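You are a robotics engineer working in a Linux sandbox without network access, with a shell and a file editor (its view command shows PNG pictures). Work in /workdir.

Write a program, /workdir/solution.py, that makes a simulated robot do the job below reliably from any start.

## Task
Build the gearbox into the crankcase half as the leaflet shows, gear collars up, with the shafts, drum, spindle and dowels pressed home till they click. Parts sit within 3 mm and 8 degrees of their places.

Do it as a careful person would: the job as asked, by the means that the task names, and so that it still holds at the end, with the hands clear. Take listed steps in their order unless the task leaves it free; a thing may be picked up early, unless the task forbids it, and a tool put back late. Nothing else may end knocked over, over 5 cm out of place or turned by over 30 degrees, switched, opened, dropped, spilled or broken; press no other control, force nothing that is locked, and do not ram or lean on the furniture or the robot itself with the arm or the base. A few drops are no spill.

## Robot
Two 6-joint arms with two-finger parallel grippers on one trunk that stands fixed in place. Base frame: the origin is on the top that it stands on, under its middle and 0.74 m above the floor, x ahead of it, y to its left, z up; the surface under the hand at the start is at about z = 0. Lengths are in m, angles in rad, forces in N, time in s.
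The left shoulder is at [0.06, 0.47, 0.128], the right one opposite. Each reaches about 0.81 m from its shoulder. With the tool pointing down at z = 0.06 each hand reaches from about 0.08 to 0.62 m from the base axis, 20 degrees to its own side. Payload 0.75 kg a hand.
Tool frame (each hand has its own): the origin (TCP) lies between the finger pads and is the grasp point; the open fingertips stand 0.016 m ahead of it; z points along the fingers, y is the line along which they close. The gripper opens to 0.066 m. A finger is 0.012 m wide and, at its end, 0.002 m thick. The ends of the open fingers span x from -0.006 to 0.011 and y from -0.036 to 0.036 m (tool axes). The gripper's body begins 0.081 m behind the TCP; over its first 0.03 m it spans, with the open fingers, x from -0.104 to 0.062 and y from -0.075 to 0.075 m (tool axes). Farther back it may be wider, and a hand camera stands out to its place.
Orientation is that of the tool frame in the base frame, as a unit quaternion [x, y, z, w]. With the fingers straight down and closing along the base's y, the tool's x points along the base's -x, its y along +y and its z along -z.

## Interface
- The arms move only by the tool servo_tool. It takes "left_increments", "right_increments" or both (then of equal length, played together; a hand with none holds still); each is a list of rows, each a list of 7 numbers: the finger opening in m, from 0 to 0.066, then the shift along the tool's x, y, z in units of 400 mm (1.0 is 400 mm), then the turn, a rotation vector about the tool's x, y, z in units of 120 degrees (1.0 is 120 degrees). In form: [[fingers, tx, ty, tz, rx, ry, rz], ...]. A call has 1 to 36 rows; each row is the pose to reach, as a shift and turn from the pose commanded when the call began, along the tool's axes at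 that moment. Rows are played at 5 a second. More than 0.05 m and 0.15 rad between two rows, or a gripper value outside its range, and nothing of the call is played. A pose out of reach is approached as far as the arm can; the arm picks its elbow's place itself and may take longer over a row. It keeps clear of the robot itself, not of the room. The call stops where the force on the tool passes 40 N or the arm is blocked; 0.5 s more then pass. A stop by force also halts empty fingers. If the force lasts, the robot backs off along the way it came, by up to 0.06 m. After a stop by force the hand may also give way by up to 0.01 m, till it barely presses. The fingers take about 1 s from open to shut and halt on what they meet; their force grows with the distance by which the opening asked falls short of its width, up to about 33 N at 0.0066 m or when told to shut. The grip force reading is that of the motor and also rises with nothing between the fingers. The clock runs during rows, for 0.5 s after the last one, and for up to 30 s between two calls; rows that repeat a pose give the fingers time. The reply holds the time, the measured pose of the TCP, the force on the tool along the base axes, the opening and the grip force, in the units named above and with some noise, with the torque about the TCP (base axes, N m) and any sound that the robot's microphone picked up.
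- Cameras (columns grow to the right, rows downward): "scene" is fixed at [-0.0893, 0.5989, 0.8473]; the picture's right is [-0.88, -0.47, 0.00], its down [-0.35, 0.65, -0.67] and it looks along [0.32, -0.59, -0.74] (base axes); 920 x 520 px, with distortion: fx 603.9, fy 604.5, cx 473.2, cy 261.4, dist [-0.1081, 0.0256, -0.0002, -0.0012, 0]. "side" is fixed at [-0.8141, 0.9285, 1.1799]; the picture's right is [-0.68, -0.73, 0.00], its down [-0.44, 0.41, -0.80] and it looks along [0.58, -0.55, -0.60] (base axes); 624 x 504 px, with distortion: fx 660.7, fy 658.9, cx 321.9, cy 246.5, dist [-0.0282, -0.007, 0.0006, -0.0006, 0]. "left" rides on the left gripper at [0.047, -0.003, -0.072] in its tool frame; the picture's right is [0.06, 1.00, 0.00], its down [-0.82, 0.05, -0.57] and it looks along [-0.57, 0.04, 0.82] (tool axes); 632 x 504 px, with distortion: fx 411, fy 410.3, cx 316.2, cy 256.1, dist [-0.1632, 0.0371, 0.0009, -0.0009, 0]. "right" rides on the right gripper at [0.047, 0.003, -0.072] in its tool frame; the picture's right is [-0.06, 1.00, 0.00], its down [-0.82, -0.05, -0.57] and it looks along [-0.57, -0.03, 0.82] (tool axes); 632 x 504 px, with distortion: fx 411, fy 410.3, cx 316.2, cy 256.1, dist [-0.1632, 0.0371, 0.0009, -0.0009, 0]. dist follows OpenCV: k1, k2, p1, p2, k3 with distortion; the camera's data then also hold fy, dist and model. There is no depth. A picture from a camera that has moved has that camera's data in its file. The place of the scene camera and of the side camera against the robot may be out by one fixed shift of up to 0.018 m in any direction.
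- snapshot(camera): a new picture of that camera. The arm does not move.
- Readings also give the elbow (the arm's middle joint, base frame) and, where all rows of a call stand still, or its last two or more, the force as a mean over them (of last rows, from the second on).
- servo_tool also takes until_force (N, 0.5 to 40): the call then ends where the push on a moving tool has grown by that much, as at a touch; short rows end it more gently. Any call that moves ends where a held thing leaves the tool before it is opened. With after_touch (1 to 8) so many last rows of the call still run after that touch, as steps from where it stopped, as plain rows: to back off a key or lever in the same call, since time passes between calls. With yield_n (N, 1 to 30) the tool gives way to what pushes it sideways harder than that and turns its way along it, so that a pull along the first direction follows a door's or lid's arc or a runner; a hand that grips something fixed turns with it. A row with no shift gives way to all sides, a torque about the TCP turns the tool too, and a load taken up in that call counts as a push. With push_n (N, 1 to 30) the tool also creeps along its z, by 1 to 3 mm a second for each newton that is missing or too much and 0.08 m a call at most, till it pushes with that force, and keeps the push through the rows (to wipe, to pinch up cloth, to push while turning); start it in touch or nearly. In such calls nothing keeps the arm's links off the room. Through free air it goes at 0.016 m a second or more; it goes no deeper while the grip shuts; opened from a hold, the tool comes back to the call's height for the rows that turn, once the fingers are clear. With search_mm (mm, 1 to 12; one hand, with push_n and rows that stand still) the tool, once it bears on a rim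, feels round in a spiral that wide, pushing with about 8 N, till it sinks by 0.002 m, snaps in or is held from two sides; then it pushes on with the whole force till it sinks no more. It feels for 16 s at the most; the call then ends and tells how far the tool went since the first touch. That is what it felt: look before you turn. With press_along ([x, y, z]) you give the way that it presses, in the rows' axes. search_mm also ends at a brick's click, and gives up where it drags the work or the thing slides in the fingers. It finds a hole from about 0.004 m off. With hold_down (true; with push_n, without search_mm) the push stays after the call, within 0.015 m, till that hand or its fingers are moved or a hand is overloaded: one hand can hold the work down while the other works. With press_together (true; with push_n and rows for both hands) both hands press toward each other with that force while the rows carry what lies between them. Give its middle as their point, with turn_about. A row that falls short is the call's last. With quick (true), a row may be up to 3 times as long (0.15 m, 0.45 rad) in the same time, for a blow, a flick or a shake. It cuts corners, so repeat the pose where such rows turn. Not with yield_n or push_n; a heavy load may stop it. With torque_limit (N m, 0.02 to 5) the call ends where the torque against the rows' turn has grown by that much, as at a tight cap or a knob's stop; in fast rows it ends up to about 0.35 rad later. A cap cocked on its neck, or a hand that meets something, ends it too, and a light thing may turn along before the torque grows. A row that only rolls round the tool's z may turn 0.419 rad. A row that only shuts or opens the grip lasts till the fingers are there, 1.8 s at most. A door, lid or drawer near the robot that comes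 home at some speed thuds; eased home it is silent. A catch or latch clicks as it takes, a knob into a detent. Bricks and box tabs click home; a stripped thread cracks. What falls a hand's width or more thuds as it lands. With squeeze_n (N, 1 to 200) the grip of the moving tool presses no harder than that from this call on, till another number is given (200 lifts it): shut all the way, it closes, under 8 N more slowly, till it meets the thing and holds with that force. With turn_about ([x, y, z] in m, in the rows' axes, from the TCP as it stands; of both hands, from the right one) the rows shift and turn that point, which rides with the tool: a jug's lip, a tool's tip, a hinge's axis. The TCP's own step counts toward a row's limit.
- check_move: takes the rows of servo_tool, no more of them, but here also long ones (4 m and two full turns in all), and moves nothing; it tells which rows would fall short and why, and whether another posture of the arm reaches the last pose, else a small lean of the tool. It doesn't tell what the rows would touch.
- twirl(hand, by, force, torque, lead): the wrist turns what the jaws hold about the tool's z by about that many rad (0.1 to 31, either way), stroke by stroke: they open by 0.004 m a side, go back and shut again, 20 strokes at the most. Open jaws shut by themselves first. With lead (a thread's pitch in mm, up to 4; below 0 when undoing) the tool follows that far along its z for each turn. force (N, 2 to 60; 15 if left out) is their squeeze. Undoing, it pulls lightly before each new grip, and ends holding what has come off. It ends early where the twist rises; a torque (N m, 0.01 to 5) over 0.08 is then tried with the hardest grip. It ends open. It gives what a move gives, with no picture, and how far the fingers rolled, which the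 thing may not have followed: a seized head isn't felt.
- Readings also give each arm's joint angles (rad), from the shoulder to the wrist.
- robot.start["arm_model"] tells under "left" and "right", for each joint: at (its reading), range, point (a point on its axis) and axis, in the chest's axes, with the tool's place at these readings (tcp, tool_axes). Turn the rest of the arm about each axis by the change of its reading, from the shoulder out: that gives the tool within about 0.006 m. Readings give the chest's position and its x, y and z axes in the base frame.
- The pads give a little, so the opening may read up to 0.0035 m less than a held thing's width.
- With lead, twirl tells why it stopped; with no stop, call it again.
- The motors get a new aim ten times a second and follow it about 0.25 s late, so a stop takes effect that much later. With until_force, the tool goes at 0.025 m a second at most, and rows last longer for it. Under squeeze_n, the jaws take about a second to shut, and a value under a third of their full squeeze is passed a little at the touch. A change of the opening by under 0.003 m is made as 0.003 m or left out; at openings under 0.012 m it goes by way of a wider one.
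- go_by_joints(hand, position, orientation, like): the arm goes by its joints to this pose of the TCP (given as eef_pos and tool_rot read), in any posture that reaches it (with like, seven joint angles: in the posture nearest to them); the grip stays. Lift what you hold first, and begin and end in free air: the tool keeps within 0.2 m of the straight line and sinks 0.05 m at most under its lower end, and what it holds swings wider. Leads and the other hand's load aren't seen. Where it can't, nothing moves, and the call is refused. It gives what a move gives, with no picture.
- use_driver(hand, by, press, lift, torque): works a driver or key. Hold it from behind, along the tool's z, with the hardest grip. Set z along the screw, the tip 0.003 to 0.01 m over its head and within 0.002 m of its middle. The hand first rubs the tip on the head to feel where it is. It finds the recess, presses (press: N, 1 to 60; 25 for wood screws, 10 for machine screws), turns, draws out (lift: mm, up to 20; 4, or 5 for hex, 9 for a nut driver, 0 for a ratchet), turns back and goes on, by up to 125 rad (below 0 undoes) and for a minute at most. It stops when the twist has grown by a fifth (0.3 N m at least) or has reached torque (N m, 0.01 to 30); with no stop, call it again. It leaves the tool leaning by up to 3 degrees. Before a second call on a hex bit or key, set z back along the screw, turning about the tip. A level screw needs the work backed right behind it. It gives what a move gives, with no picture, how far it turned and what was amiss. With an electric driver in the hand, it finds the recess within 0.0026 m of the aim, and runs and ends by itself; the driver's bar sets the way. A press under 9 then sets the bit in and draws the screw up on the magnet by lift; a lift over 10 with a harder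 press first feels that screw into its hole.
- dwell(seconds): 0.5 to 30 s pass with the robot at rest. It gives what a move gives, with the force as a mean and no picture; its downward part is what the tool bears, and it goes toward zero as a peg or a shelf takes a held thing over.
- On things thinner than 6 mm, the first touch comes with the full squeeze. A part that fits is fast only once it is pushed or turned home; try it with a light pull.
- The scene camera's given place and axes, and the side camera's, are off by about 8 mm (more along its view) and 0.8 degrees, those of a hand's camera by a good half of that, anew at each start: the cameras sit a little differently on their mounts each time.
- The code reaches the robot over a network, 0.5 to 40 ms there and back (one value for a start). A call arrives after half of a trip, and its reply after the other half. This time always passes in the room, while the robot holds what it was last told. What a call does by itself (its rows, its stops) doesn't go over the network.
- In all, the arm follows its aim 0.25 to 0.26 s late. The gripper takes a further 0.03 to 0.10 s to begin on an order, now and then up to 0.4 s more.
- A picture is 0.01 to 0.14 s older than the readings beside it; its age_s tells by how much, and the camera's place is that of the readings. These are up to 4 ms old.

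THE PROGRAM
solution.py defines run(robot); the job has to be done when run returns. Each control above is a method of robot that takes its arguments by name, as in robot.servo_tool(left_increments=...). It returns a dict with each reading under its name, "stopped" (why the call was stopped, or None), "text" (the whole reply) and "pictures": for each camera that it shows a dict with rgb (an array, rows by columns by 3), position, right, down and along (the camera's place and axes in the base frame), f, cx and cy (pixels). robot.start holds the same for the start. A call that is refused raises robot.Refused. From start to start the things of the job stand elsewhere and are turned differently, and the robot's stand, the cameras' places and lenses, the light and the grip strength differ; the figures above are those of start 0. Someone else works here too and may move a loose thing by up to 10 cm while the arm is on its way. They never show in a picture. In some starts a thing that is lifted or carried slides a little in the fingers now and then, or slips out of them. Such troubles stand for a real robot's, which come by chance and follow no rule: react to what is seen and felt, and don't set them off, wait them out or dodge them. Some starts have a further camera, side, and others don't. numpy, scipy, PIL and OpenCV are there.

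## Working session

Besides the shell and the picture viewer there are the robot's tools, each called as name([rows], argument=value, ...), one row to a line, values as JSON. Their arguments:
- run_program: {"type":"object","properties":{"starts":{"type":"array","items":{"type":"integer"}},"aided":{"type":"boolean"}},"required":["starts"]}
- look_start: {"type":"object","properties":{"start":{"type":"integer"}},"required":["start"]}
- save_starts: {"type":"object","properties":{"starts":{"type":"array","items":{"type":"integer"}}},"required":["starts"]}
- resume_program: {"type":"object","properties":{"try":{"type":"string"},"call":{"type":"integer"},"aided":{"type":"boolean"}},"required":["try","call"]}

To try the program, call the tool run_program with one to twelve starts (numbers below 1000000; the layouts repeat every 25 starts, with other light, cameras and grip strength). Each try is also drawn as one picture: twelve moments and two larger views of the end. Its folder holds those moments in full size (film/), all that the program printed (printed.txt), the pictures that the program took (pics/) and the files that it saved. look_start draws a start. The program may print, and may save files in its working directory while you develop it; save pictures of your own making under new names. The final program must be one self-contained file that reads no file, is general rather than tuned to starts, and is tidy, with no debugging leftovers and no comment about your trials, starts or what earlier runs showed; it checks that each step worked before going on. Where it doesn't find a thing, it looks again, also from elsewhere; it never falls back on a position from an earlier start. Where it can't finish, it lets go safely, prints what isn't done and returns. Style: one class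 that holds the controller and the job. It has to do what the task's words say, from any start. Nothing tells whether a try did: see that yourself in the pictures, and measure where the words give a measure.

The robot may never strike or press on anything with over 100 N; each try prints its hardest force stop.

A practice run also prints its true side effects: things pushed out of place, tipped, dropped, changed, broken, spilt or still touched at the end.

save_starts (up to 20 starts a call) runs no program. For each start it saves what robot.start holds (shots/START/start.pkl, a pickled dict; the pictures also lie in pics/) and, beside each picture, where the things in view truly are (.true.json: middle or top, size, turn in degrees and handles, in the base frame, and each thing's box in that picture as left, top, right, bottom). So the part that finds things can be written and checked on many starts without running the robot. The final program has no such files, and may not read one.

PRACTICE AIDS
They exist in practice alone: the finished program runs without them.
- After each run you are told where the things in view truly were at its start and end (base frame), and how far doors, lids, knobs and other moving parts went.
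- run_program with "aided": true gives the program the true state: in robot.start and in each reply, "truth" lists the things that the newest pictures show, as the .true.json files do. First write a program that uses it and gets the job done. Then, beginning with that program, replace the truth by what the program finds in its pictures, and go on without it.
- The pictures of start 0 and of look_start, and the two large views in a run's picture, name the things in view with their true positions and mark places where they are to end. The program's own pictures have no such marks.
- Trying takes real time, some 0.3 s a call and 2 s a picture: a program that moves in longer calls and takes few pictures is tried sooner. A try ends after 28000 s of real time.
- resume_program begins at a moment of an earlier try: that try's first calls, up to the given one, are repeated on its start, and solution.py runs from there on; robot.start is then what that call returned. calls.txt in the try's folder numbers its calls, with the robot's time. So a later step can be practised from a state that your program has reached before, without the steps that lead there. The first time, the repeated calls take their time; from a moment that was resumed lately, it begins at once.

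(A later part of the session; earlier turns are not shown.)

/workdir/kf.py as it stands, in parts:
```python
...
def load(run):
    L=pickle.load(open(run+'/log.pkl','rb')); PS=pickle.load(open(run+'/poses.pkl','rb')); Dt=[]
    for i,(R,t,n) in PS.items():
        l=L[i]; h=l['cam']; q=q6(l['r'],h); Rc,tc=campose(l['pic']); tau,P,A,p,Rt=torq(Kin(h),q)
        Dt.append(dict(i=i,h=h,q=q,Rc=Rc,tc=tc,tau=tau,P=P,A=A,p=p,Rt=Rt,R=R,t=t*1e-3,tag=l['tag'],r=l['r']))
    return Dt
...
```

```bash
cd /workdir
cat > gearbox.py <<'EOF'
"""Builds the gearbox into the crankcase half, in the leaflet's order.

Lengths are in millimetres, angles in radians, and poses are 4 x 4 matrices in the base frame.
"""
from types import SimpleNamespace as Record

import cv2
import numpy as np
from scipy.ndimage import map_coordinates
from scipy.optimize import least_squares

DEG = np.pi / 180
X, Y, Z = np.eye(3)


# ---------------------------------------------------------------- poses

def shift(x=0.0, y=0.0, z=0.0):
    pose = np.eye(4)
    pose[:3, 3] = x, y, z
    return pose


def turn(rotation_vector):
    pose = np.eye(4)
    pose[:3, :3] = cv2.Rodrigues(np.asarray(rotation_vector, float))[0]
    return pose


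def motion(twist):
    """The pose for a shift and a rotation vector."""
    pose = turn(twist[3:])
    pose[:3, 3] = twist[:3]
    return pose


def twist_of(pose):
    rotation = pose[:3, :3]
    axis = np.array([rotation[2, 1] - rotation[1, 2], rotation[0, 2] - rotation[2, 0],
                     rotation[1, 0] - rotation[0, 1]]) / 2
    sine, cosine = np.linalg.norm(axis), (np.trace(rotation) - 1) / 2
    if cosine < -0.99:
        return np.r_[pose[:3, 3], cv2.Rodrigues(rotation)[0].ravel()]
    return np.r_[pose[:3, 3], axis * (np.arctan2(sine, cosine) / max(sine, 1e-12))]


def inverse(pose):
    result = np.eye(4)
    result[:3, :3] = pose[:3, :3].T
    result[:3, 3] = -pose[:3, 3] @ pose[:3, :3]
    return result


def carry(pose, points):
    return np.asarray(points, float) @ pose[:3, :3].T + pose[:3, 3]


def unit(vectors):
    return vectors / np.maximum(np.linalg.norm(vectors, axis=-1, keepdims=True), 1e-12)


def pointing_down(heading=0.0, lean=0.0):
    """The tool's attitude; with a lean above zero the fingertips lead along the heading."""
    return turn(Z * heading) @ turn(Y * (np.pi - lean))


# ---------------------------------------------------------------- the arms

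SIDE = {"left": -1, "right": 1}
OTHER = {"left": "right", "right": "left"}
SHOULDER = {"left": np.array([60.0, 470.0, 127.9]), "right": np.array([60.0, -470.0, 127.9])}
UPPER_ARM, FOREARM, WRIST_TO_TCP = np.array([59.5, 0.0, 300.0]), 300.0, 199.7
JOINT_RANGE = np.array([[-3.05, -1.81, 0.30, -3.05, 0.20, -3.05], [3.05, 1.22, 3.10, 3.05, 2.19, 3.05]])
JOINT_PLAY = np.array([4.0, 10.0, 2.5, 1.5, 1.0, 2.5]) * 1e-3
JOINT_SAG = np.array([0.0, 2.4, 2.6, 6.0, 2.0, 0.0]) * 1e-3
LINK_FLEX = np.array([0.0, 0.0, 0.0, 0.0, 0.0, 0.0]) * 1e-3
CAMERA_MOUNT = {"left": motion(np.r_[47.0, -3.4, -71.3, np.array([-28.04, -26.46, 83.54]) * DEG]),
                "right": motion(np.r_[46.9, 2.5, -71.7, np.array([-26.82, -28.52, 90.14]) * DEG])}


def arm_chain(hand, joints):
    """The tool's pose, and a point on each joint's axis with that axis."""
    axes = np.array([Z * SIDE[hand], Y, Y, Z * SIDE[hand], Y, Z * SIDE[hand]])
    links = (SHOULDER[hand], np.zeros(3), UPPER_ARM, Z * FOREARM, np.zeros(3), np.zeros(3))
    pose, points, directions = np.eye(4), [], []
    for link, axis, angle in zip(links, axes, joints):
        pose = pose @ motion(np.r_[link, axis * angle])
        points.append(pose[:3, 3])
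        directions.append(pose[:3, :3] @ axis)
    return pose @ shift(z=WRIST_TO_TCP), np.array(points), np.array(directions)


def arm_joints(hand, pose):
    """The elbow-up joint angles for a tool pose; a pose out of reach gives a stretched elbow."""
    wrist = pose[:3, 3] - WRIST_TO_TCP * pose[:3, 2] - SHOULDER[hand]
    upper, crook = np.linalg.norm(UPPER_ARM), np.arctan2(UPPER_ARM[0], UPPER_ARM[2])
    bearing = np.arctan2(wrist[1], wrist[0])
    bend = np.arccos(np.clip((wrist @ wrist - upper ** 2 - FOREARM ** 2) / (2 * upper * FOREARM), -1, 1))
    pitch = (np.arctan2(np.hypot(wrist[0], wrist[1]), wrist[2])
             - np.arctan2(FOREARM * np.sin(bend), upper + FOREARM * np.cos(bend)))
    rest = (turn(Z * bearing) @ turn(Y * (pitch + bend))).T @ pose
    side = SIDE[hand]
    return np.array([bearing * side, pitch - crook, bend + crook, np.arctan2(rest[1, 2], rest[0, 2]) * side,
                     np.arccos(np.clip(rest[2, 2], -1, 1)), np.arctan2(rest[2, 1], -rest[2, 0]) * side])


def joint_margin(joints):
    return min((joints - JOINT_RANGE[0]).min(), (JOINT_RANGE[1] - joints).min())


def gravity_torque(hand, joints):
    """The arm's own weight on each joint, in newton metres."""
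    tool, points, axes = arm_chain(hand, joints)
    torque = np.zeros(6)
    for mass, centre, carried_by in ((0.8, 0.3 * points[1] + 0.7 * points[2], 2),
                                     (0.9, 0.5 * (points[2] + points[3]), 3),
                                     (0.9, carry(tool, [-10, 0, -125]), 6)):
        lever = centre - points[:carried_by]
        torque[:carried_by] += 9.81e-3 * mass * (lever[:, 0] * axes[:carried_by, 1] - lever[:, 1] * axes[:carried_by, 0])
    return torque


# ---------------------------------------------------------------- pictures

def project(view, points):
    local = carry(inverse(view.camera), points)
    depth = np.maximum(local[..., 2], 1.0)
    x, y = np.clip(local[..., 0] / depth, -1.4, 1.4), np.clip(local[..., 1] / depth, -1.4, 1.4)
    k1, k2, p1, p2 = view.distortion[:4]
    r2 = x * x + y * y
    gain = 1 + k1 * r2 + k2 * r2 * r2
    bent = np.stack([x * gain + 2 * p1 * x * y + p2 * (r2 + 2 * x * x),
                     y * gain + p1 * (r2 + 2 * y * y) + 2 * p2 * x * y], -1)
    return bent * view.focal + view.centre


def sight_lines(view, pixels):
    matrix = np.array([[view.focal[0], 0, view.centre[0]], [0, view.focal[1], view.centre[1]], [0, 0, 1]])
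    flat = cv2.undistortPointsIter(np.asarray(pixels, float).reshape(-1, 1, 2), matrix, view.distortion,
                                   None, None, (cv2.TERM_CRITERIA_COUNT, 12, 0)).reshape(-1, 2)
    return np.c_[flat, np.ones(len(flat))] @ view.camera[:3, :3].T


def onto_level(view, pixels, height):
    lines, eye = sight_lines(view, pixels), view.camera[:3, 3]
    return eye + lines * ((height - eye[2]) / np.minimum(lines[:, 2], -1e-3))[:, None]


def sample(image, pixels):
    return map_coordinates(image, [pixels[..., 1], pixels[..., 0]], order=1, mode="nearest")


def colour_channels(rgb):
    red, green, blue = cv2.split(cv2.GaussianBlur(rgb.astype(np.float32), (0, 0), 0.7))
    return {"light": np.log((red + green + blue) / 3 + 8), "red": 2 * (red - green) / (red + green + 16)}


# ---------------------------------------------------------------- the case

CASE_CIRCLES = (
    (0, 0, 40, 12.85, "red", -1), (0, 0, 40, 9.2, "red", 1), (0, -40, 40, 12.85, "red", -1), (0, -40, 40, 9.2, "red", 1),
    (6, 72, 38.3, 21.4, "red", -1), (6, 72, 38.3, 15.5, "red", 1), (0, 0, 40, 19.2, "light", -1),
    (0, -40, 40, 19.2, "light", -1), (6, 72, 38.3, 33.3, "light", -1), (-23.7, -77.9, 40, 12.1, "light", -1),
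    (63, -20, 40, 12.1, "light", -1), (-50, 72, 55, 9.8, "light", -1), (52, -94, 55, 9.8, "light", -1))
PLATE = np.array([[-80.0, -135.0], [110.0, -135.0], [110.0, 130.0], [-80.0, 130.0]])
PLATE_TOP = 8.0


def case_edges(eye):
    """Edge samples of the case for an eye in its frame: points, outward normals, channels, signs."""
    angles = np.linspace(0, 2 * np.pi, 48, endpoint=False)
    spokes = np.c_[np.cos(angles), np.sin(angles), 0 * angles]
    groups = [(np.array([x, y, z]) + radius * spokes, spokes, channel, sign)
              for x, y, z, radius, channel, sign in CASE_CIRCLES]
    for start, end in zip(PLATE, np.roll(PLATE, -1, 0)):
        outward = unit(np.array([end[1] - start[1], start[0] - end[0], 0]))
        height = 0.0 if (eye[:2] - start) @ outward[:2] > 0 else PLATE_TOP
        groups.append((np.linspace([*start, height], [*end, height], 32)[1:-1], np.tile(outward, (30, 1)), "red", -1))
    return (np.concatenate([group[0] for group in groups]), np.concatenate([group[1] for group in groups]),
            np.concatenate([[group[2]] * len(group[0]) for group in groups]),
            np.concatenate([[group[3]] * len(group[0]) for group in groups]))


def find_seals(view):
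    """A rough pose of the case from the red seals of its two small bearings, or None."""
    contours, nesting = cv2.findContours((view.channels["red"] > 0.45).astype(np.uint8),
                                         cv2.RETR_CCOMP, cv2.CHAIN_APPROX_NONE)
    seals = []
    for hole, links in zip(contours, nesting[0] if contours else ()):
        if links[3] < 0 or len(hole) < 24 or not 0.25 < cv2.contourArea(hole) / cv2.contourArea(contours[links[3]]) < 0.75:
            continue
        rim = onto_level(view, contours[links[3]][:, 0], 40)[:, :2]
        centre = np.linalg.lstsq(np.c_[2 * rim, np.ones(len(rim))], (rim ** 2).sum(1), rcond=None)[0][:2]
        radii = np.linalg.norm(rim - centre, axis=1)
        if 9 < radii.mean() < 17 and radii.std() < 0.1 * radii.mean() and centre[0] < 520:
            seals.append(centre)
    if len(seals) != 2:
        return None
    counter, main = sorted(seals, key=lambda centre: centre[1])
    step = main - counter
    if not 30 < np.linalg.norm(step) < 50:
        return None
    eye = view.camera[:3, 3]
    origin = eye + (np.r_[main, 40] - eye) * 40 / np.linalg.norm(step)
    return shift(*origin) @ turn(Z * np.arctan2(-step[0], step[1])) @ shift(z=-40)


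def fit_case(view, pose):
    """Fits the case's edges from a rough pose; gives the pose and its covariance, or None."""
    for reach, count in ((4, 192), (8, 288), (8, None), (6, None), (4, None), (3, None), (2, None), (2, None)):
        points, normals, channels, signs = (item[:count] for item in case_edges(carry(inverse(pose), view.camera[:3, 3])))
        pixels = project(view, carry(pose, points))
        along = unit(project(view, carry(pose, points + 0.1 * np.cross(Z, normals))) - pixels)
        across = np.c_[along[:, 1], -along[:, 0]]
        across *= np.sign(((project(view, carry(pose, points + 0.1 * normals)) - pixels) * across).sum(1))[:, None]
        steps = np.arange(-reach - 1, reach + 1.1, 0.5)
        lines = pixels[:, None] + steps[:, None] * across[:, None]
        profile = np.where((channels == "red")[:, None], sample(view.channels["red"], lines) / 2,
                           sample(view.channels["light"], lines))
        slope = (profile[:, 2:] - profile[:, :-2]) * signs[:, None]
        best = np.clip(slope.argmax(1), 1, slope.shape[1] - 2)
        before, peak, after = (slope[np.arange(len(best)), best + k] for k in (-1, 0, 1))
        offset = steps[1:-1][best] + 0.25 * (before - after) / np.minimum(before - 2 * peak + after, -1e-9)
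        good = ((peak > 0.04) & (peak >= before) & (peak >= after) & (pixels > 3).all(1)
                & (pixels < np.array(view.rgb.shape[1::-1]) - 4).all(1))
        found = (pixels + offset[:, None] * across)[good]

        def misfit(twist):
            moved = project(view, carry(pose @ motion(twist * [1, 1, 1, .01, .01, .01]), points[good]))
            return np.r_[((moved - found) * across[good]).sum(1), 0.05 * twist]

        fit = least_squares(misfit, np.zeros(6), loss="cauchy", f_scale=max(0.3, reach / 6), max_nfev=12)
        pose = pose @ motion(fit.x * [1, 1, 1, .01, .01, .01])
    close = abs(fit.fun) < 0.5
    if close.sum() < 300 or np.median(abs(fit.fun)) > 0.42:
        return None
    jacobian = fit.jac[close] / [1, 1, 1, .01, .01, .01]
    return pose, np.linalg.inv(jacobian.T @ jacobian)


class GearboxBuilder:
    """The controller of both arms, and the job."""

    def __init__(self, robot):
        self.robot = robot
        self.reading = dict(robot.start)
        self.offsets = {hand: np.zeros(6) for hand in SIDE}
        self.mount = {hand: CAMERA_MOUNT[hand].copy() for hand in SIDE}
        self.lead = {hand: np.zeros(6) for hand in SIDE}
        self.opening = {hand: min(66.0, self.width(hand)) for hand in SIDE}
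        self.case = None
        self.sightings = []

    # ------------------------------------------------------------ readings

    def width(self, hand):
        return 1000 * self.reading[hand + "_width"]

    def joints(self, hand):
        """The motors' angles, sharpened by the finer reading of the tool's position."""
        joints = np.delete(np.array(self.reading[hand + "_joint angles"], float), 2)
        tool, points, axes = arm_chain(hand, joints)
        jacobian = np.cross(axes, tool[:3, 3] - points).T
        miss = 1000 * np.array(self.reading[hand + "_eef_pos"]) - tool[:3, 3]
        return joints + jacobian.T @ np.linalg.solve(jacobian @ jacobian.T + 1e3 * np.eye(3), miss)

    def true_tool(self, hand, joints, offsets=None):
        offsets = self.offsets[hand] if offsets is None else offsets
        return arm_chain(hand, joints + offsets + LINK_FLEX * gravity_torque(hand, joints))[0]

    def tool(self, hand):
        return self.true_tool(hand, self.joints(hand))

    def joints_for(self, hand, pose):
        joints = arm_joints(hand, pose)
        return joints - self.offsets[hand] - LINK_FLEX * gravity_torque(hand, joints)

    def view_of(self, hand, picture):
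        read = np.eye(4)
        u, _, vt = np.linalg.svd(np.c_[picture["right"], picture["down"], picture["along"]])
        read[:3, :3], read[:3, 3] = u @ vt, 1000 * np.asarray(picture["position"])
        joints = arm_joints(hand, read @ inverse(CAMERA_MOUNT[hand]))
        tool = self.true_tool(hand, joints)
        return Record(hand=hand, joints=joints, tool=tool, camera=tool @ self.mount[hand], rgb=picture["rgb"],
                      width=self.width(hand), channels=colour_channels(picture["rgb"]),
                      focal=np.array([picture["f"], picture["fy"]]), distortion=np.asarray(picture["dist"], float),
                      centre=np.array([picture["cx"], picture["cy"]]) - 0.5)

    def look(self, hand):
        return self.view_of(hand, self.robot.snapshot(camera=hand)["pictures"][hand])

    # ------------------------------------------------------------ moving

    def play(self, hand, path, hold=1, touching=False, **options):
        """Sends the joint path as rows, leading each joint by its sag and by its friction."""
        start = self.joints(hand)
        lead, last = self.lead[hand].copy(), start
        command = start - JOINT_SAG * gravity_torque(hand, start) + lead
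        origin = inverse(arm_chain(hand, command)[0])
        rows = []
        for joints in list(path) + [path[-1]] * hold:
            moving = abs(joints - last) > np.array([0.4, 1, 1, 2, 2, 3]) * 1e-3
            lead = np.where(moving, np.sign(joints - last) * JOINT_PLAY, lead)
            last = np.where(moving, joints, last)
            command = joints - JOINT_SAG * gravity_torque(hand, joints) + lead
            twist = twist_of(origin @ arm_chain(hand, command)[0])
            rows.append([self.opening[hand] / 1000, *(twist[:3] / 400).tolist(), *(twist[3:] / (120 * DEG)).tolist()])
        self.reading = self.robot.servo_tool(**{hand + "_increments": rows}, **options)
        end = self.joints(hand)
        lead = command - end + JOINT_SAG * gravity_torque(hand, end)
        self.lead[hand] = lead if touching else np.clip(lead, -JOINT_PLAY, JOINT_PLAY)
        return self.reading["stopped"]

    def follow(self, hand, corners, speed=30.0, **options):
        """Moves through the joint angles given, easing in and out; gives the reason for a stop."""
        corners = np.array([self.joints(hand), *corners])
        dense = np.concatenate([np.linspace(a, b, 6, endpoint=False) for a, b in zip(corners, corners[1:])] + [corners[-1:]])
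        poses = [arm_chain(hand, joints)[0] for joints in dense]
        twists = np.array([twist_of(inverse(a) @ b) for a, b in zip(poses, poses[1:])])
        cost = np.maximum(np.linalg.norm(twists[:, :3], axis=1) / speed, np.linalg.norm(twists[:, 3:], axis=1) / 0.11)
        progress = np.r_[0, np.cumsum(cost + 1e-9)]
        count = int(np.ceil(progress[-1] + 2 * min(progress[-1], 1.0)))
        pace = np.minimum(np.minimum(np.arange(1, count + 1), np.arange(count, 0, -1)), 3)
        marks = np.cumsum(pace) / pace.sum() * progress[-1]
        path = np.array([np.interp(marks, progress, angles) for angles in dense.T]).T
        for piece in np.array_split(path, -(-count // 33)):
            stopped = self.play(hand, piece, **options)
            if stopped:
                return stopped
        return None

    def straight(self, hand, pose, start=None):
        """Joint angles along the straight line to a pose."""
        start = self.tool(hand) if start is None else start
        twist = twist_of(inverse(start) @ pose)
        count = int(max(np.linalg.norm(twist[:3]) / 20, np.linalg.norm(twist[3:]) / 0.15)) + 1
        return [self.joints_for(hand, start @ motion(twist * (k + 1) / count)) for k in range(count)]

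    def settle(self, hand, pose, tolerance=0.5, tries=6):
        """Nudges the tool until it stands within the tolerance of a pose; heights may be off by more."""
        for _ in range(tries):
            miss = self.tool(hand)[:3, 3] - pose[:3, 3]
            if np.hypot(miss[0], miss[1]) < tolerance and abs(miss[2]) < 2 * tolerance + 0.5:
                break
            self.play(hand, [self.joints_for(hand, pose)])

    def set_fingers(self, hand, opening, **options):
        rows = 2 + int(abs(opening - self.width(hand)) / 13)
        self.opening[hand] = opening
        self.reading = self.robot.servo_tool(**{hand + "_increments": [[opening / 1000, 0, 0, 0, 0, 0, 0]] * rows}, **options)

    # ------------------------------------------------------------ calibration

    def viewpoint(self, hand, target, distance, attitude, above=0.25):
        """The tool pose from which the target shows `above` the picture's middle, clear of the fingers."""
        camera = attitude @ self.mount[hand]
        line = unit(camera[:3, 2] - above * camera[:3, 1])
        return shift(*(np.asarray(target) - distance * line - camera[:3, 3])) @ attitude

    def sight_case(self, view):
        rough = find_seals(view)
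        fitted = None if rough is None else fit_case(view, rough)
        if fitted is not None:
            covariance = fitted[1] + np.diag([0.1, 0.1, 0.1, 4e-4, 4e-4, 4e-4]) ** 2
            self.sightings.append(Record(hand=view.hand, joints=view.joints, seen=inverse(view.camera) @ fitted[0],
                                         weight=np.linalg.cholesky(np.linalg.inv(covariance)).T))
        return fitted is not None

    def solve_calibration(self):
        """Finds the joint offsets, the camera mounts and the case's pose that explain all sightings."""
        spread = np.r_[np.full(6, 0.03), np.full(3, 4.0), np.full(3, 0.005)]
        spread = np.r_[spread, spread, 100.0, 100.0, 0.3, 0.3]

        def unpack(values):
            values = values * spread
            arms = {hand: (values[k:k + 6], CAMERA_MOUNT[hand] @ motion(values[k + 6:k + 12]))
                    for hand, k in zip(SIDE, (0, 12))}
            return arms, shift(350 + values[24], values[25], values[26]) @ turn(Z * values[27])

        def misfit(values):
            arms, case = unpack(values)
            errors = [s.weight @ twist_of(inverse(self.true_tool(s.hand, s.joints, arms[s.hand][0])
                                                  @ arms[s.hand][1] @ s.seen) @ case) for s in self.sightings]
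            return np.concatenate([*errors, values])

        fit = least_squares(misfit, least_squares(misfit, np.zeros(28), max_nfev=6).x, loss="soft_l1", f_scale=2, max_nfev=15)
        arms, self.case = unpack(fit.x)
        for hand, (offsets, mount) in arms.items():
            self.offsets[hand], self.mount[hand] = offsets, mount
        return fit
EOF
cat > tmp/cal.py <<'EOF'
import sys; sys.path.insert(0,'/workdir')
import pickle, time, gearbox
from gearbox import *
np.set_printoptions(precision=2,suppress=True,linewidth=170)
class Rb: pass
S={}
for run in ('runs/007_start3','runs/008_start3','runs/008_start5'):
    L=pickle.load(open(run+'/log.pkl','rb')); r=Rb(); r.start=L[0]['r']; b=GearboxBuilder(r); t=time.time()
    n=0
    for l in L:
        if l['tag'] in('case','caseclose'): b.sight_case(b.view_of(l['cam'],l['pic'])); n+=1
    print(n,len(b.sightings),(time.time()-t)/n); S[run]=b.sightings; del L
pickle.dump(S,open('tmp/sight.pkl','wb'))
for sets in ([S['runs/007_start3']+S['runs/008_start3']],[S['runs/008_start5']]):
    def f(x,sg=sets[0]):
        r=[]
        for s in sg:
            k=0 if s.hand=='left' else 12
            T=arm_chain(s.hand,s.joints+x[k:k+6]*.03+np.r_[0,x[28:33]]*1e-3*gravity_torque(s.hand,s.joints))[0]@CAMERA_MOUNT[s.hand]@motion(x[k+6:k+12]*[4,4,4,.005,.005,.005])@s.seen
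            r.append(s.weight@twist_of(inverse(T)@shift(375+x[24],x[25],x[26]*.3)@turn(Z*x[27]*.01)))
        return np.concatenate(r+[x[:24],x[26:27],x[28:]*.05])
    s=least_squares(f,np.zeros(33),max_nfev=12); C=np.linalg.inv(s.jac.T@s.jac)
    print('rms',np.sqrt(np.mean(s.fun**2)),'case',s.x[24:28],'flex',s.x[28:],'+-',np.sqrt(np.diag(C))[28:])
    for k in (0,12): print(s.x[k:k+6]*.03/DEG,s.x[k+6:k+9]*4,s.x[k+9:k+12]*.005/DEG)
EOF
python3 tmp/cal.py
```

```text
28 27 0.04457695995058332
62 61 0.04503368562267673
62 57 0.054866367770779516
rms 1.097744018583342 case [-1.25 -0.97  2.75  0.3 ] flex [-0.01 -2.26 -1.15 -0.65 -0.84] +- [0.04 0.4  0.85 1.06 6.47]
[-0.57 -0.34  0.61  1.67  0.43  1.23] [ 0.59  0.47 -7.21] [0.13 0.18 0.08]
[ 0.16  0.01  0.41 -0.65  0.74  1.27] [-0.35 -0.1   7.19] [-0.12 -0.18 -0.08]
rms 1.5801395940903051 case [ 2.77 -0.24  0.37  0.07] flex [ 0.18  0.43  5.25 -8.22 -1.78] +- [0.06 0.67 1.06 1.36 7.09]
[ 0.55 -0.4   0.24 -0.67 -1.57 -3.31] [ 2.11 -2.06  6.45] [-0.03  0.16  0.21]
[-1.01 -0.67  0.79  2.37 -1.05  3.75] [ 0.8  -0.72 -4.91] [-0.29  0.1   0.19]
```

```bash
cd /workdir; ls; wc -l *.py; cat gearbox.py
```

```text
__pycache__
an1.py
ba0.py
ba1.py
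ba2.py
ba3.py
dev.py
fr.py
fr2.py
gearbox.py
kf.py
kin.py
mont.py
pics
plot.py
runs
shots
solution.py
start0
tmp
vis.py
   14 an1.py
   24 ba0.py
   84 ba1.py
   44 ba2.py
   28 ba3.py
   70 dev.py
   10 fr.py
   20 fr2.py
  390 gearbox.py
   41 kf.py
   16 kin.py
   18 mont.py
   13 plot.py
   29 solution.py
   23 vis.py
  824 total
"""Builds the gearbox into the crankcase half, in the leaflet's order.

Lengths are in millimetres, angles in radians, and poses are 4 x 4 matrices in the base frame.
"""
from types import SimpleNamespace as Record

import cv2
import numpy as np
from scipy.ndimage import map_coordinates
from scipy.optimize import least_squares

DEG = np.pi / 180
X, Y, Z = np.eye(3)


# ---------------------------------------------------------------- poses

def shift(x=0.0, y=0.0, z=0.0):
    pose = np.eye(4)
    pose[:3, 3] = x, y, z
    return pose


def turn(rotation_vector):
    pose = np.eye(4)
    pose[:3, :3] = cv2.Rodrigues(np.asarray(rotation_vector, float))[0]
    return pose


def motion(twist):
    """The pose for a shift and a rotation vector."""
    pose = turn(twist[3:])
    pose[:3, 3] = twist[:3]
    return pose


def twist_of(pose):
    rotation = pose[:3, :3]
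    axis = np.array([rotation[2, 1] - rotation[1, 2], rotation[0, 2] - rotation[2, 0],
                     rotation[1, 0] - rotation[0, 1]]) / 2
    sine, cosine = np.linalg.norm(axis), (np.trace(rotation) - 1) / 2
    if cosine < -0.99:
        return np.r_[pose[:3, 3], cv2.Rodrigues(rotation)[0].ravel()]
    return np.r_[pose[:3, 3], axis * (np.arctan2(sine, cosine) / max(sine, 1e-12))]


def inverse(pose):
    result = np.eye(4)
    result[:3, :3] = pose[:3, :3].T
    result[:3, 3] = -pose[:3, 3] @ pose[:3, :3]
    return result


def carry(pose, points):
    return np.asarray(points, float) @ pose[:3, :3].T + pose[:3, 3]


def unit(vectors):
    return vectors / np.maximum(np.linalg.norm(vectors, axis=-1, keepdims=True), 1e-12)


def pointing_down(heading=0.0, lean=0.0):
    """The tool's attitude; with a lean above zero the fingertips lead along the heading."""
    return turn(Z * heading) @ turn(Y * (np.pi - lean))


# ---------------------------------------------------------------- the arms

SIDE = {"left": -1, "right": 1}
OTHER = {"left": "right", "right": "left"}
SHOULDER = {"left": np.array([60.0, 470.0, 127.9]), "right": np.array([60.0, -470.0, 127.9])}
UPPER_ARM, FOREARM, WRIST_TO_TCP = np.array([59.5, 0.0, 300.0]), 300.0, 199.7
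JOINT_RANGE = np.array([[-3.05, -1.81, 0.30, -3.05, 0.20, -3.05], [3.05, 1.22, 3.10, 3.05, 2.19, 3.05]])
JOINT_PLAY = np.array([4.0, 10.0, 2.5, 1.5, 1.0, 2.5]) * 1e-3
JOINT_SAG = np.array([0.0, 2.4, 2.6, 6.0, 2.0, 0.0]) * 1e-3
LINK_FLEX = np.array([0.0, 0.0, 0.0, 0.0, 0.0, 0.0]) * 1e-3
CAMERA_MOUNT = {"left": motion(np.r_[47.0, -3.4, -71.3, np.array([-28.04, -26.46, 83.54]) * DEG]),
                "right": motion(np.r_[46.9, 2.5, -71.7, np.array([-26.82, -28.52, 90.14]) * DEG])}


def arm_chain(hand, joints):
    """The tool's pose, and a point on each joint's axis with that axis."""
    axes = np.array([Z * SIDE[hand], Y, Y, Z * SIDE[hand], Y, Z * SIDE[hand]])
    links = (SHOULDER[hand], np.zeros(3), UPPER_ARM, Z * FOREARM, np.zeros(3), np.zeros(3))
    pose, points, directions = np.eye(4), [], []
    for link, axis, angle in zip(links, axes, joints):
        pose = pose @ motion(np.r_[link, axis * angle])
        points.append(pose[:3, 3])
        directions.append(pose[:3, :3] @ axis)
    return pose @ shift(z=WRIST_TO_TCP), np.array(points), np.array(directions)


def arm_joints(hand, pose):
    """The elbow-up joint angles for a tool pose; a pose out of reach gives a stretched elbow."""
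    wrist = pose[:3, 3] - WRIST_TO_TCP * pose[:3, 2] - SHOULDER[hand]
    upper, crook = np.linalg.norm(UPPER_ARM), np.arctan2(UPPER_ARM[0], UPPER_ARM[2])
    bearing = np.arctan2(wrist[1], wrist[0])
    bend = np.arccos(np.clip((wrist @ wrist - upper ** 2 - FOREARM ** 2) / (2 * upper * FOREARM), -1, 1))
    pitch = (np.arctan2(np.hypot(wrist[0], wrist[1]), wrist[2])
             - np.arctan2(FOREARM * np.sin(bend), upper + FOREARM * np.cos(bend)))
    rest = (turn(Z * bearing) @ turn(Y * (pitch + bend))).T @ pose
    side = SIDE[hand]
    return np.array([bearing * side, pitch - crook, bend + crook, np.arctan2(rest[1, 2], rest[0, 2]) * side,
                     np.arccos(np.clip(rest[2, 2], -1, 1)), np.arctan2(rest[2, 1], -rest[2, 0]) * side])


def joint_margin(joints):
    return min((joints - JOINT_RANGE[0]).min(), (JOINT_RANGE[1] - joints).min())


def gravity_torque(hand, joints):
    """The arm's own weight on each joint, in newton metres."""
    tool, points, axes = arm_chain(hand, joints)
    torque = np.zeros(6)
    for mass, centre, carried_by in ((0.8, 0.3 * points[1] + 0.7 * points[2], 2),
                                     (0.9, 0.5 * (points[2] + points[3]), 3),
                                     (0.9, carry(tool, [-10, 0, -125]), 6)):
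        lever = centre - points[:carried_by]
        torque[:carried_by] += 9.81e-3 * mass * (lever[:, 0] * axes[:carried_by, 1] - lever[:, 1] * axes[:carried_by, 0])
    return torque


# ---------------------------------------------------------------- pictures

def project(view, points):
    local = carry(inverse(view.camera), points)
    depth = np.maximum(local[..., 2], 1.0)
    x, y = np.clip(local[..., 0] / depth, -1.4, 1.4), np.clip(local[..., 1] / depth, -1.4, 1.4)
    k1, k2, p1, p2 = view.distortion[:4]
    r2 = x * x + y * y
    gain = 1 + k1 * r2 + k2 * r2 * r2
    bent = np.stack([x * gain + 2 * p1 * x * y + p2 * (r2 + 2 * x * x),
                     y * gain + p1 * (r2 + 2 * y * y) + 2 * p2 * x * y], -1)
    return bent * view.focal + view.centre


def sight_lines(view, pixels):
    matrix = np.array([[view.focal[0], 0, view.centre[0]], [0, view.focal[1], view.centre[1]], [0, 0, 1]])
    flat = cv2.undistortPointsIter(np.asarray(pixels, float).reshape(-1, 1, 2), matrix, view.distortion,
                                   None, None, (cv2.TERM_CRITERIA_COUNT, 12, 0)).reshape(-1, 2)
    return np.c_[flat, np.ones(len(flat))] @ view.camera[:3, :3].T


def onto_level(view, pixels, height):
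    lines, eye = sight_lines(view, pixels), view.camera[:3, 3]
    return eye + lines * ((height - eye[2]) / np.minimum(lines[:, 2], -1e-3))[:, None]


def sample(image, pixels):
    return map_coordinates(image, [pixels[..., 1], pixels[..., 0]], order=1, mode="nearest")


def colour_channels(rgb):
    red, green, blue = cv2.split(cv2.GaussianBlur(rgb.astype(np.float32), (0, 0), 0.7))
    return {"light": np.log((red + green + blue) / 3 + 8), "red": 2 * (red - green) / (red + green + 16)}


# ---------------------------------------------------------------- the case

CASE_CIRCLES = (
    (0, 0, 40, 12.85, "red", -1), (0, 0, 40, 9.2, "red", 1), (0, -40, 40, 12.85, "red", -1), (0, -40, 40, 9.2, "red", 1),
    (6, 72, 38.3, 21.4, "red", -1), (6, 72, 38.3, 15.5, "red", 1), (0, 0, 40, 19.2, "light", -1),
    (0, -40, 40, 19.2, "light", -1), (6, 72, 38.3, 33.3, "light", -1), (-23.7, -77.9, 40, 12.1, "light", -1),
    (63, -20, 40, 12.1, "light", -1), (-50, 72, 55, 9.8, "light", -1), (52, -94, 55, 9.8, "light", -1))
PLATE = np.array([[-80.0, -135.0], [110.0, -135.0], [110.0, 130.0], [-80.0, 130.0]])
PLATE_TOP = 8.0


def case_edges(eye):
    """Edge samples of the case for an eye in its frame: points, outward normals, channels, signs."""
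    angles = np.linspace(0, 2 * np.pi, 48, endpoint=False)
    spokes = np.c_[np.cos(angles), np.sin(angles), 0 * angles]
    groups = [(np.array([x, y, z]) + radius * spokes, spokes, channel, sign)
              for x, y, z, radius, channel, sign in CASE_CIRCLES]
    for start, end in zip(PLATE, np.roll(PLATE, -1, 0)):
        outward = unit(np.array([end[1] - start[1], start[0] - end[0], 0]))
        height = 0.0 if (eye[:2] - start) @ outward[:2] > 0 else PLATE_TOP
        groups.append((np.linspace([*start, height], [*end, height], 32)[1:-1], np.tile(outward, (30, 1)), "red", -1))
    return (np.concatenate([group[0] for group in groups]), np.concatenate([group[1] for group in groups]),
            np.concatenate([[group[2]] * len(group[0]) for group in groups]),
            np.concatenate([[group[3]] * len(group[0]) for group in groups]))


def find_seals(view):
    """A rough pose of the case from the red seals of its two small bearings, or None."""
    contours, nesting = cv2.findContours((view.channels["red"] > 0.45).astype(np.uint8),
                                         cv2.RETR_CCOMP, cv2.CHAIN_APPROX_NONE)
    seals = []
    for hole, links in zip(contours, nesting[0] if contours else ()):
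        if links[3] < 0 or len(hole) < 24 or not 0.25 < cv2.contourArea(hole) / cv2.contourArea(contours[links[3]]) < 0.75:
            continue
        rim = onto_level(view, contours[links[3]][:, 0], 40)[:, :2]
        centre = np.linalg.lstsq(np.c_[2 * rim, np.ones(len(rim))], (rim ** 2).sum(1), rcond=None)[0][:2]
        radii = np.linalg.norm(rim - centre, axis=1)
        if 9 < radii.mean() < 17 and radii.std() < 0.1 * radii.mean() and centre[0] < 520:
            seals.append(centre)
    if len(seals) != 2:
        return None
    counter, main = sorted(seals, key=lambda centre: centre[1])
    step = main - counter
    if not 30 < np.linalg.norm(step) < 50:
        return None
    eye = view.camera[:3, 3]
    origin = eye + (np.r_[main, 40] - eye) * 40 / np.linalg.norm(step)
    return shift(*origin) @ turn(Z * np.arctan2(-step[0], step[1])) @ shift(z=-40)


def fit_case(view, pose):
    """Fits the case's edges from a rough pose; gives the pose and its covariance, or None."""
    for reach, count in ((4, 192), (8, 288), (8, None), (6, None), (4, None), (3, None), (2, None), (2, None)):
        points, normals, channels, signs = (item[:count] for item in case_edges(carry(inverse(pose), view.camera[:3, 3])))
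        pixels = project(view, carry(pose, points))
        along = unit(project(view, carry(pose, points + 0.1 * np.cross(Z, normals))) - pixels)
        across = np.c_[along[:, 1], -along[:, 0]]
        across *= np.sign(((project(view, carry(pose, points + 0.1 * normals)) - pixels) * across).sum(1))[:, None]
        steps = np.arange(-reach - 1, reach + 1.1, 0.5)
        lines = pixels[:, None] + steps[:, None] * across[:, None]
        profile = np.where((channels == "red")[:, None], sample(view.channels["red"], lines) / 2,
                           sample(view.channels["light"], lines))
        slope = (profile[:, 2:] - profile[:, :-2]) * signs[:, None]
        best = np.clip(slope.argmax(1), 1, slope.shape[1] - 2)
        before, peak, after = (slope[np.arange(len(best)), best + k] for k in (-1, 0, 1))
        offset = steps[1:-1][best] + 0.25 * (before - after) / np.minimum(before - 2 * peak + after, -1e-9)
        good = ((peak > 0.04) & (peak >= before) & (peak >= after) & (pixels > 3).all(1)
                & (pixels < np.array(view.rgb.shape[1::-1]) - 4).all(1))
        found = (pixels + offset[:, None] * across)[good]

        def misfit(twist):
            moved = project(view, carry(pose @ motion(twist * [1, 1, 1, .01, .01, .01]), points[good]))
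            return np.r_[((moved - found) * across[good]).sum(1), 0.05 * twist]

        fit = least_squares(misfit, np.zeros(6), loss="cauchy", f_scale=max(0.3, reach / 6), max_nfev=12)
        pose = pose @ motion(fit.x * [1, 1, 1, .01, .01, .01])
    close = abs(fit.fun) < 0.5
    if close.sum() < 300 or np.median(abs(fit.fun)) > 0.42:
        return None
    jacobian = fit.jac[close] / [1, 1, 1, .01, .01, .01]
    return pose, np.linalg.inv(jacobian.T @ jacobian)


class GearboxBuilder:
    """The controller of both arms, and the job."""

    def __init__(self, robot):
        self.robot = robot
        self.reading = dict(robot.start)
        self.offsets = {hand: np.zeros(6) for hand in SIDE}
        self.mount = {hand: CAMERA_MOUNT[hand].copy() for hand in SIDE}
        self.lead = {hand: np.zeros(6) for hand in SIDE}
        self.opening = {hand: min(66.0, self.width(hand)) for hand in SIDE}
        self.case = None
        self.sightings = []

    # ------------------------------------------------------------ readings

    def width(self, hand):
        return 1000 * self.reading[hand + "_width"]

    def joints(self, hand):
        """The motors' angles, sharpened by the finer reading of the tool's position."""
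        joints = np.delete(np.array(self.reading[hand + "_joint angles"], float), 2)
        tool, points, axes = arm_chain(hand, joints)
        jacobian = np.cross(axes, tool[:3, 3] - points).T
        miss = 1000 * np.array(self.reading[hand + "_eef_pos"]) - tool[:3, 3]
        return joints + jacobian.T @ np.linalg.solve(jacobian @ jacobian.T + 1e3 * np.eye(3), miss)

    def true_tool(self, hand, joints, offsets=None):
        offsets = self.offsets[hand] if offsets is None else offsets
        return arm_chain(hand, joints + offsets + LINK_FLEX * gravity_torque(hand, joints))[0]

    def tool(self, hand):
        return self.true_tool(hand, self.joints(hand))

    def joints_for(self, hand, pose):
        joints = arm_joints(hand, pose)
        return joints - self.offsets[hand] - LINK_FLEX * gravity_torque(hand, joints)

    def view_of(self, hand, picture):
        read = np.eye(4)
        u, _, vt = np.linalg.svd(np.c_[picture["right"], picture["down"], picture["along"]])
        read[:3, :3], read[:3, 3] = u @ vt, 1000 * np.asarray(picture["position"])
        joints = arm_joints(hand, read @ inverse(CAMERA_MOUNT[hand]))
        tool = self.true_tool(hand, joints)
        return Record(hand=hand, joints=joints, tool=tool, camera=tool @ self.mount[hand], rgb=picture["rgb"],
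                      width=self.width(hand), channels=colour_channels(picture["rgb"]),
                      focal=np.array([picture["f"], picture["fy"]]), distortion=np.asarray(picture["dist"], float),
                      centre=np.array([picture["cx"], picture["cy"]]) - 0.5)

    def look(self, hand):
        return self.view_of(hand, self.robot.snapshot(camera=hand)["pictures"][hand])

    # ------------------------------------------------------------ moving

    def play(self, hand, path, hold=1, touching=False, **options):
        """Sends the joint path as rows, leading each joint by its sag and by its friction."""
        start = self.joints(hand)
        lead, last = self.lead[hand].copy(), start
        command = start - JOINT_SAG * gravity_torque(hand, start) + lead
        origin = inverse(arm_chain(hand, command)[0])
        rows = []
        for joints in list(path) + [path[-1]] * hold:
            moving = abs(joints - last) > np.array([0.4, 1, 1, 2, 2, 3]) * 1e-3
            lead = np.where(moving, np.sign(joints - last) * JOINT_PLAY, lead)
            last = np.where(moving, joints, last)
            command = joints - JOINT_SAG * gravity_torque(hand, joints) + lead
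            twist = twist_of(origin @ arm_chain(hand, command)[0])
            rows.append([self.opening[hand] / 1000, *(twist[:3] / 400).tolist(), *(twist[3:] / (120 * DEG)).tolist()])
        self.reading = self.robot.servo_tool(**{hand + "_increments": rows}, **options)
        end = self.joints(hand)
        lead = command - end + JOINT_SAG * gravity_torque(hand, end)
        self.lead[hand] = lead if touching else np.clip(lead, -JOINT_PLAY, JOINT_PLAY)
        return self.reading["stopped"]

    def follow(self, hand, corners, speed=30.0, **options):
        """Moves through the joint angles given, easing in and out; gives the reason for a stop."""
        corners = np.array([self.joints(hand), *corners])
        dense = np.concatenate([np.linspace(a, b, 6, endpoint=False) for a, b in zip(corners, corners[1:])] + [corners[-1:]])
        poses = [arm_chain(hand, joints)[0] for joints in dense]
        twists = np.array([twist_of(inverse(a) @ b) for a, b in zip(poses, poses[1:])])
        cost = np.maximum(np.linalg.norm(twists[:, :3], axis=1) / speed, np.linalg.norm(twists[:, 3:], axis=1) / 0.11)
        progress = np.r_[0, np.cumsum(cost + 1e-9)]
        count = int(np.ceil(progress[-1] + 2 * min(progress[-1], 1.0)))
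        pace = np.minimum(np.minimum(np.arange(1, count + 1), np.arange(count, 0, -1)), 3)
        marks = np.cumsum(pace) / pace.sum() * progress[-1]
        path = np.array([np.interp(marks, progress, angles) for angles in dense.T]).T
        for piece in np.array_split(path, -(-count // 33)):
            stopped = self.play(hand, piece, **options)
            if stopped:
                return stopped
        return None

    def straight(self, hand, pose, start=None):
        """Joint angles along the straight line to a pose."""
        start = self.tool(hand) if start is None else start
        twist = twist_of(inverse(start) @ pose)
        count = int(max(np.linalg.norm(twist[:3]) / 20, np.linalg.norm(twist[3:]) / 0.15)) + 1
        return [self.joints_for(hand, start @ motion(twist * (k + 1) / count)) for k in range(count)]

    def settle(self, hand, pose, tolerance=0.5, tries=6):
        """Nudges the tool until it stands within the tolerance of a pose; heights may be off by more."""
        for _ in range(tries):
            miss = self.tool(hand)[:3, 3] - pose[:3, 3]
            if np.hypot(miss[0], miss[1]) < tolerance and abs(miss[2]) < 2 * tolerance + 0.5:
                break
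            self.play(hand, [self.joints_for(hand, pose)])

    def set_fingers(self, hand, opening, **options):
        rows = 2 + int(abs(opening - self.width(hand)) / 13)
        self.opening[hand] = opening
        self.reading = self.robot.servo_tool(**{hand + "_increments": [[opening / 1000, 0, 0, 0, 0, 0, 0]] * rows}, **options)

    # ------------------------------------------------------------ calibration

    def viewpoint(self, hand, target, distance, attitude, above=0.25):
        """The tool pose from which the target shows `above` the picture's middle, clear of the fingers."""
        camera = attitude @ self.mount[hand]
        line = unit(camera[:3, 2] - above * camera[:3, 1])
        return shift(*(np.asarray(target) - distance * line - camera[:3, 3])) @ attitude

    def sight_case(self, view):
        rough = find_seals(view)
        fitted = None if rough is None else fit_case(view, rough)
        if fitted is not None:
            covariance = fitted[1] + np.diag([0.1, 0.1, 0.1, 4e-4, 4e-4, 4e-4]) ** 2
            self.sightings.append(Record(hand=view.hand, joints=view.joints, seen=inverse(view.camera) @ fitted[0],
                                         weight=np.linalg.cholesky(np.linalg.inv(covariance)).T))
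        return fitted is not None

    def solve_calibration(self):
        """Finds the joint offsets, the camera mounts and the case's pose that explain all sightings."""
        spread = np.r_[np.full(6, 0.03), np.full(3, 4.0), np.full(3, 0.005)]
        spread = np.r_[spread, spread, 100.0, 100.0, 0.3, 0.3]

        def unpack(values):
            values = values * spread
            arms = {hand: (values[k:k + 6], CAMERA_MOUNT[hand] @ motion(values[k + 6:k + 12]))
                    for hand, k in zip(SIDE, (0, 12))}
            return arms, shift(350 + values[24], values[25], values[26]) @ turn(Z * values[27])

        def misfit(values):
            arms, case = unpack(values)
            errors = [s.weight @ twist_of(inverse(self.true_tool(s.hand, s.joints, arms[s.hand][0])
                                                  @ arms[s.hand][1] @ s.seen) @ case) for s in self.sightings]
            return np.concatenate([*errors, values])

        fit = least_squares(misfit, least_squares(misfit, np.zeros(28), max_nfev=6).x, loss="soft_l1", f_scale=2, max_nfev=15)
        arms, self.case = unpack(fit.x)
        for hand, (offsets, mount) in arms.items():
            self.offsets[hand], self.mount[hand] = offsets, mount
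        return fit
```

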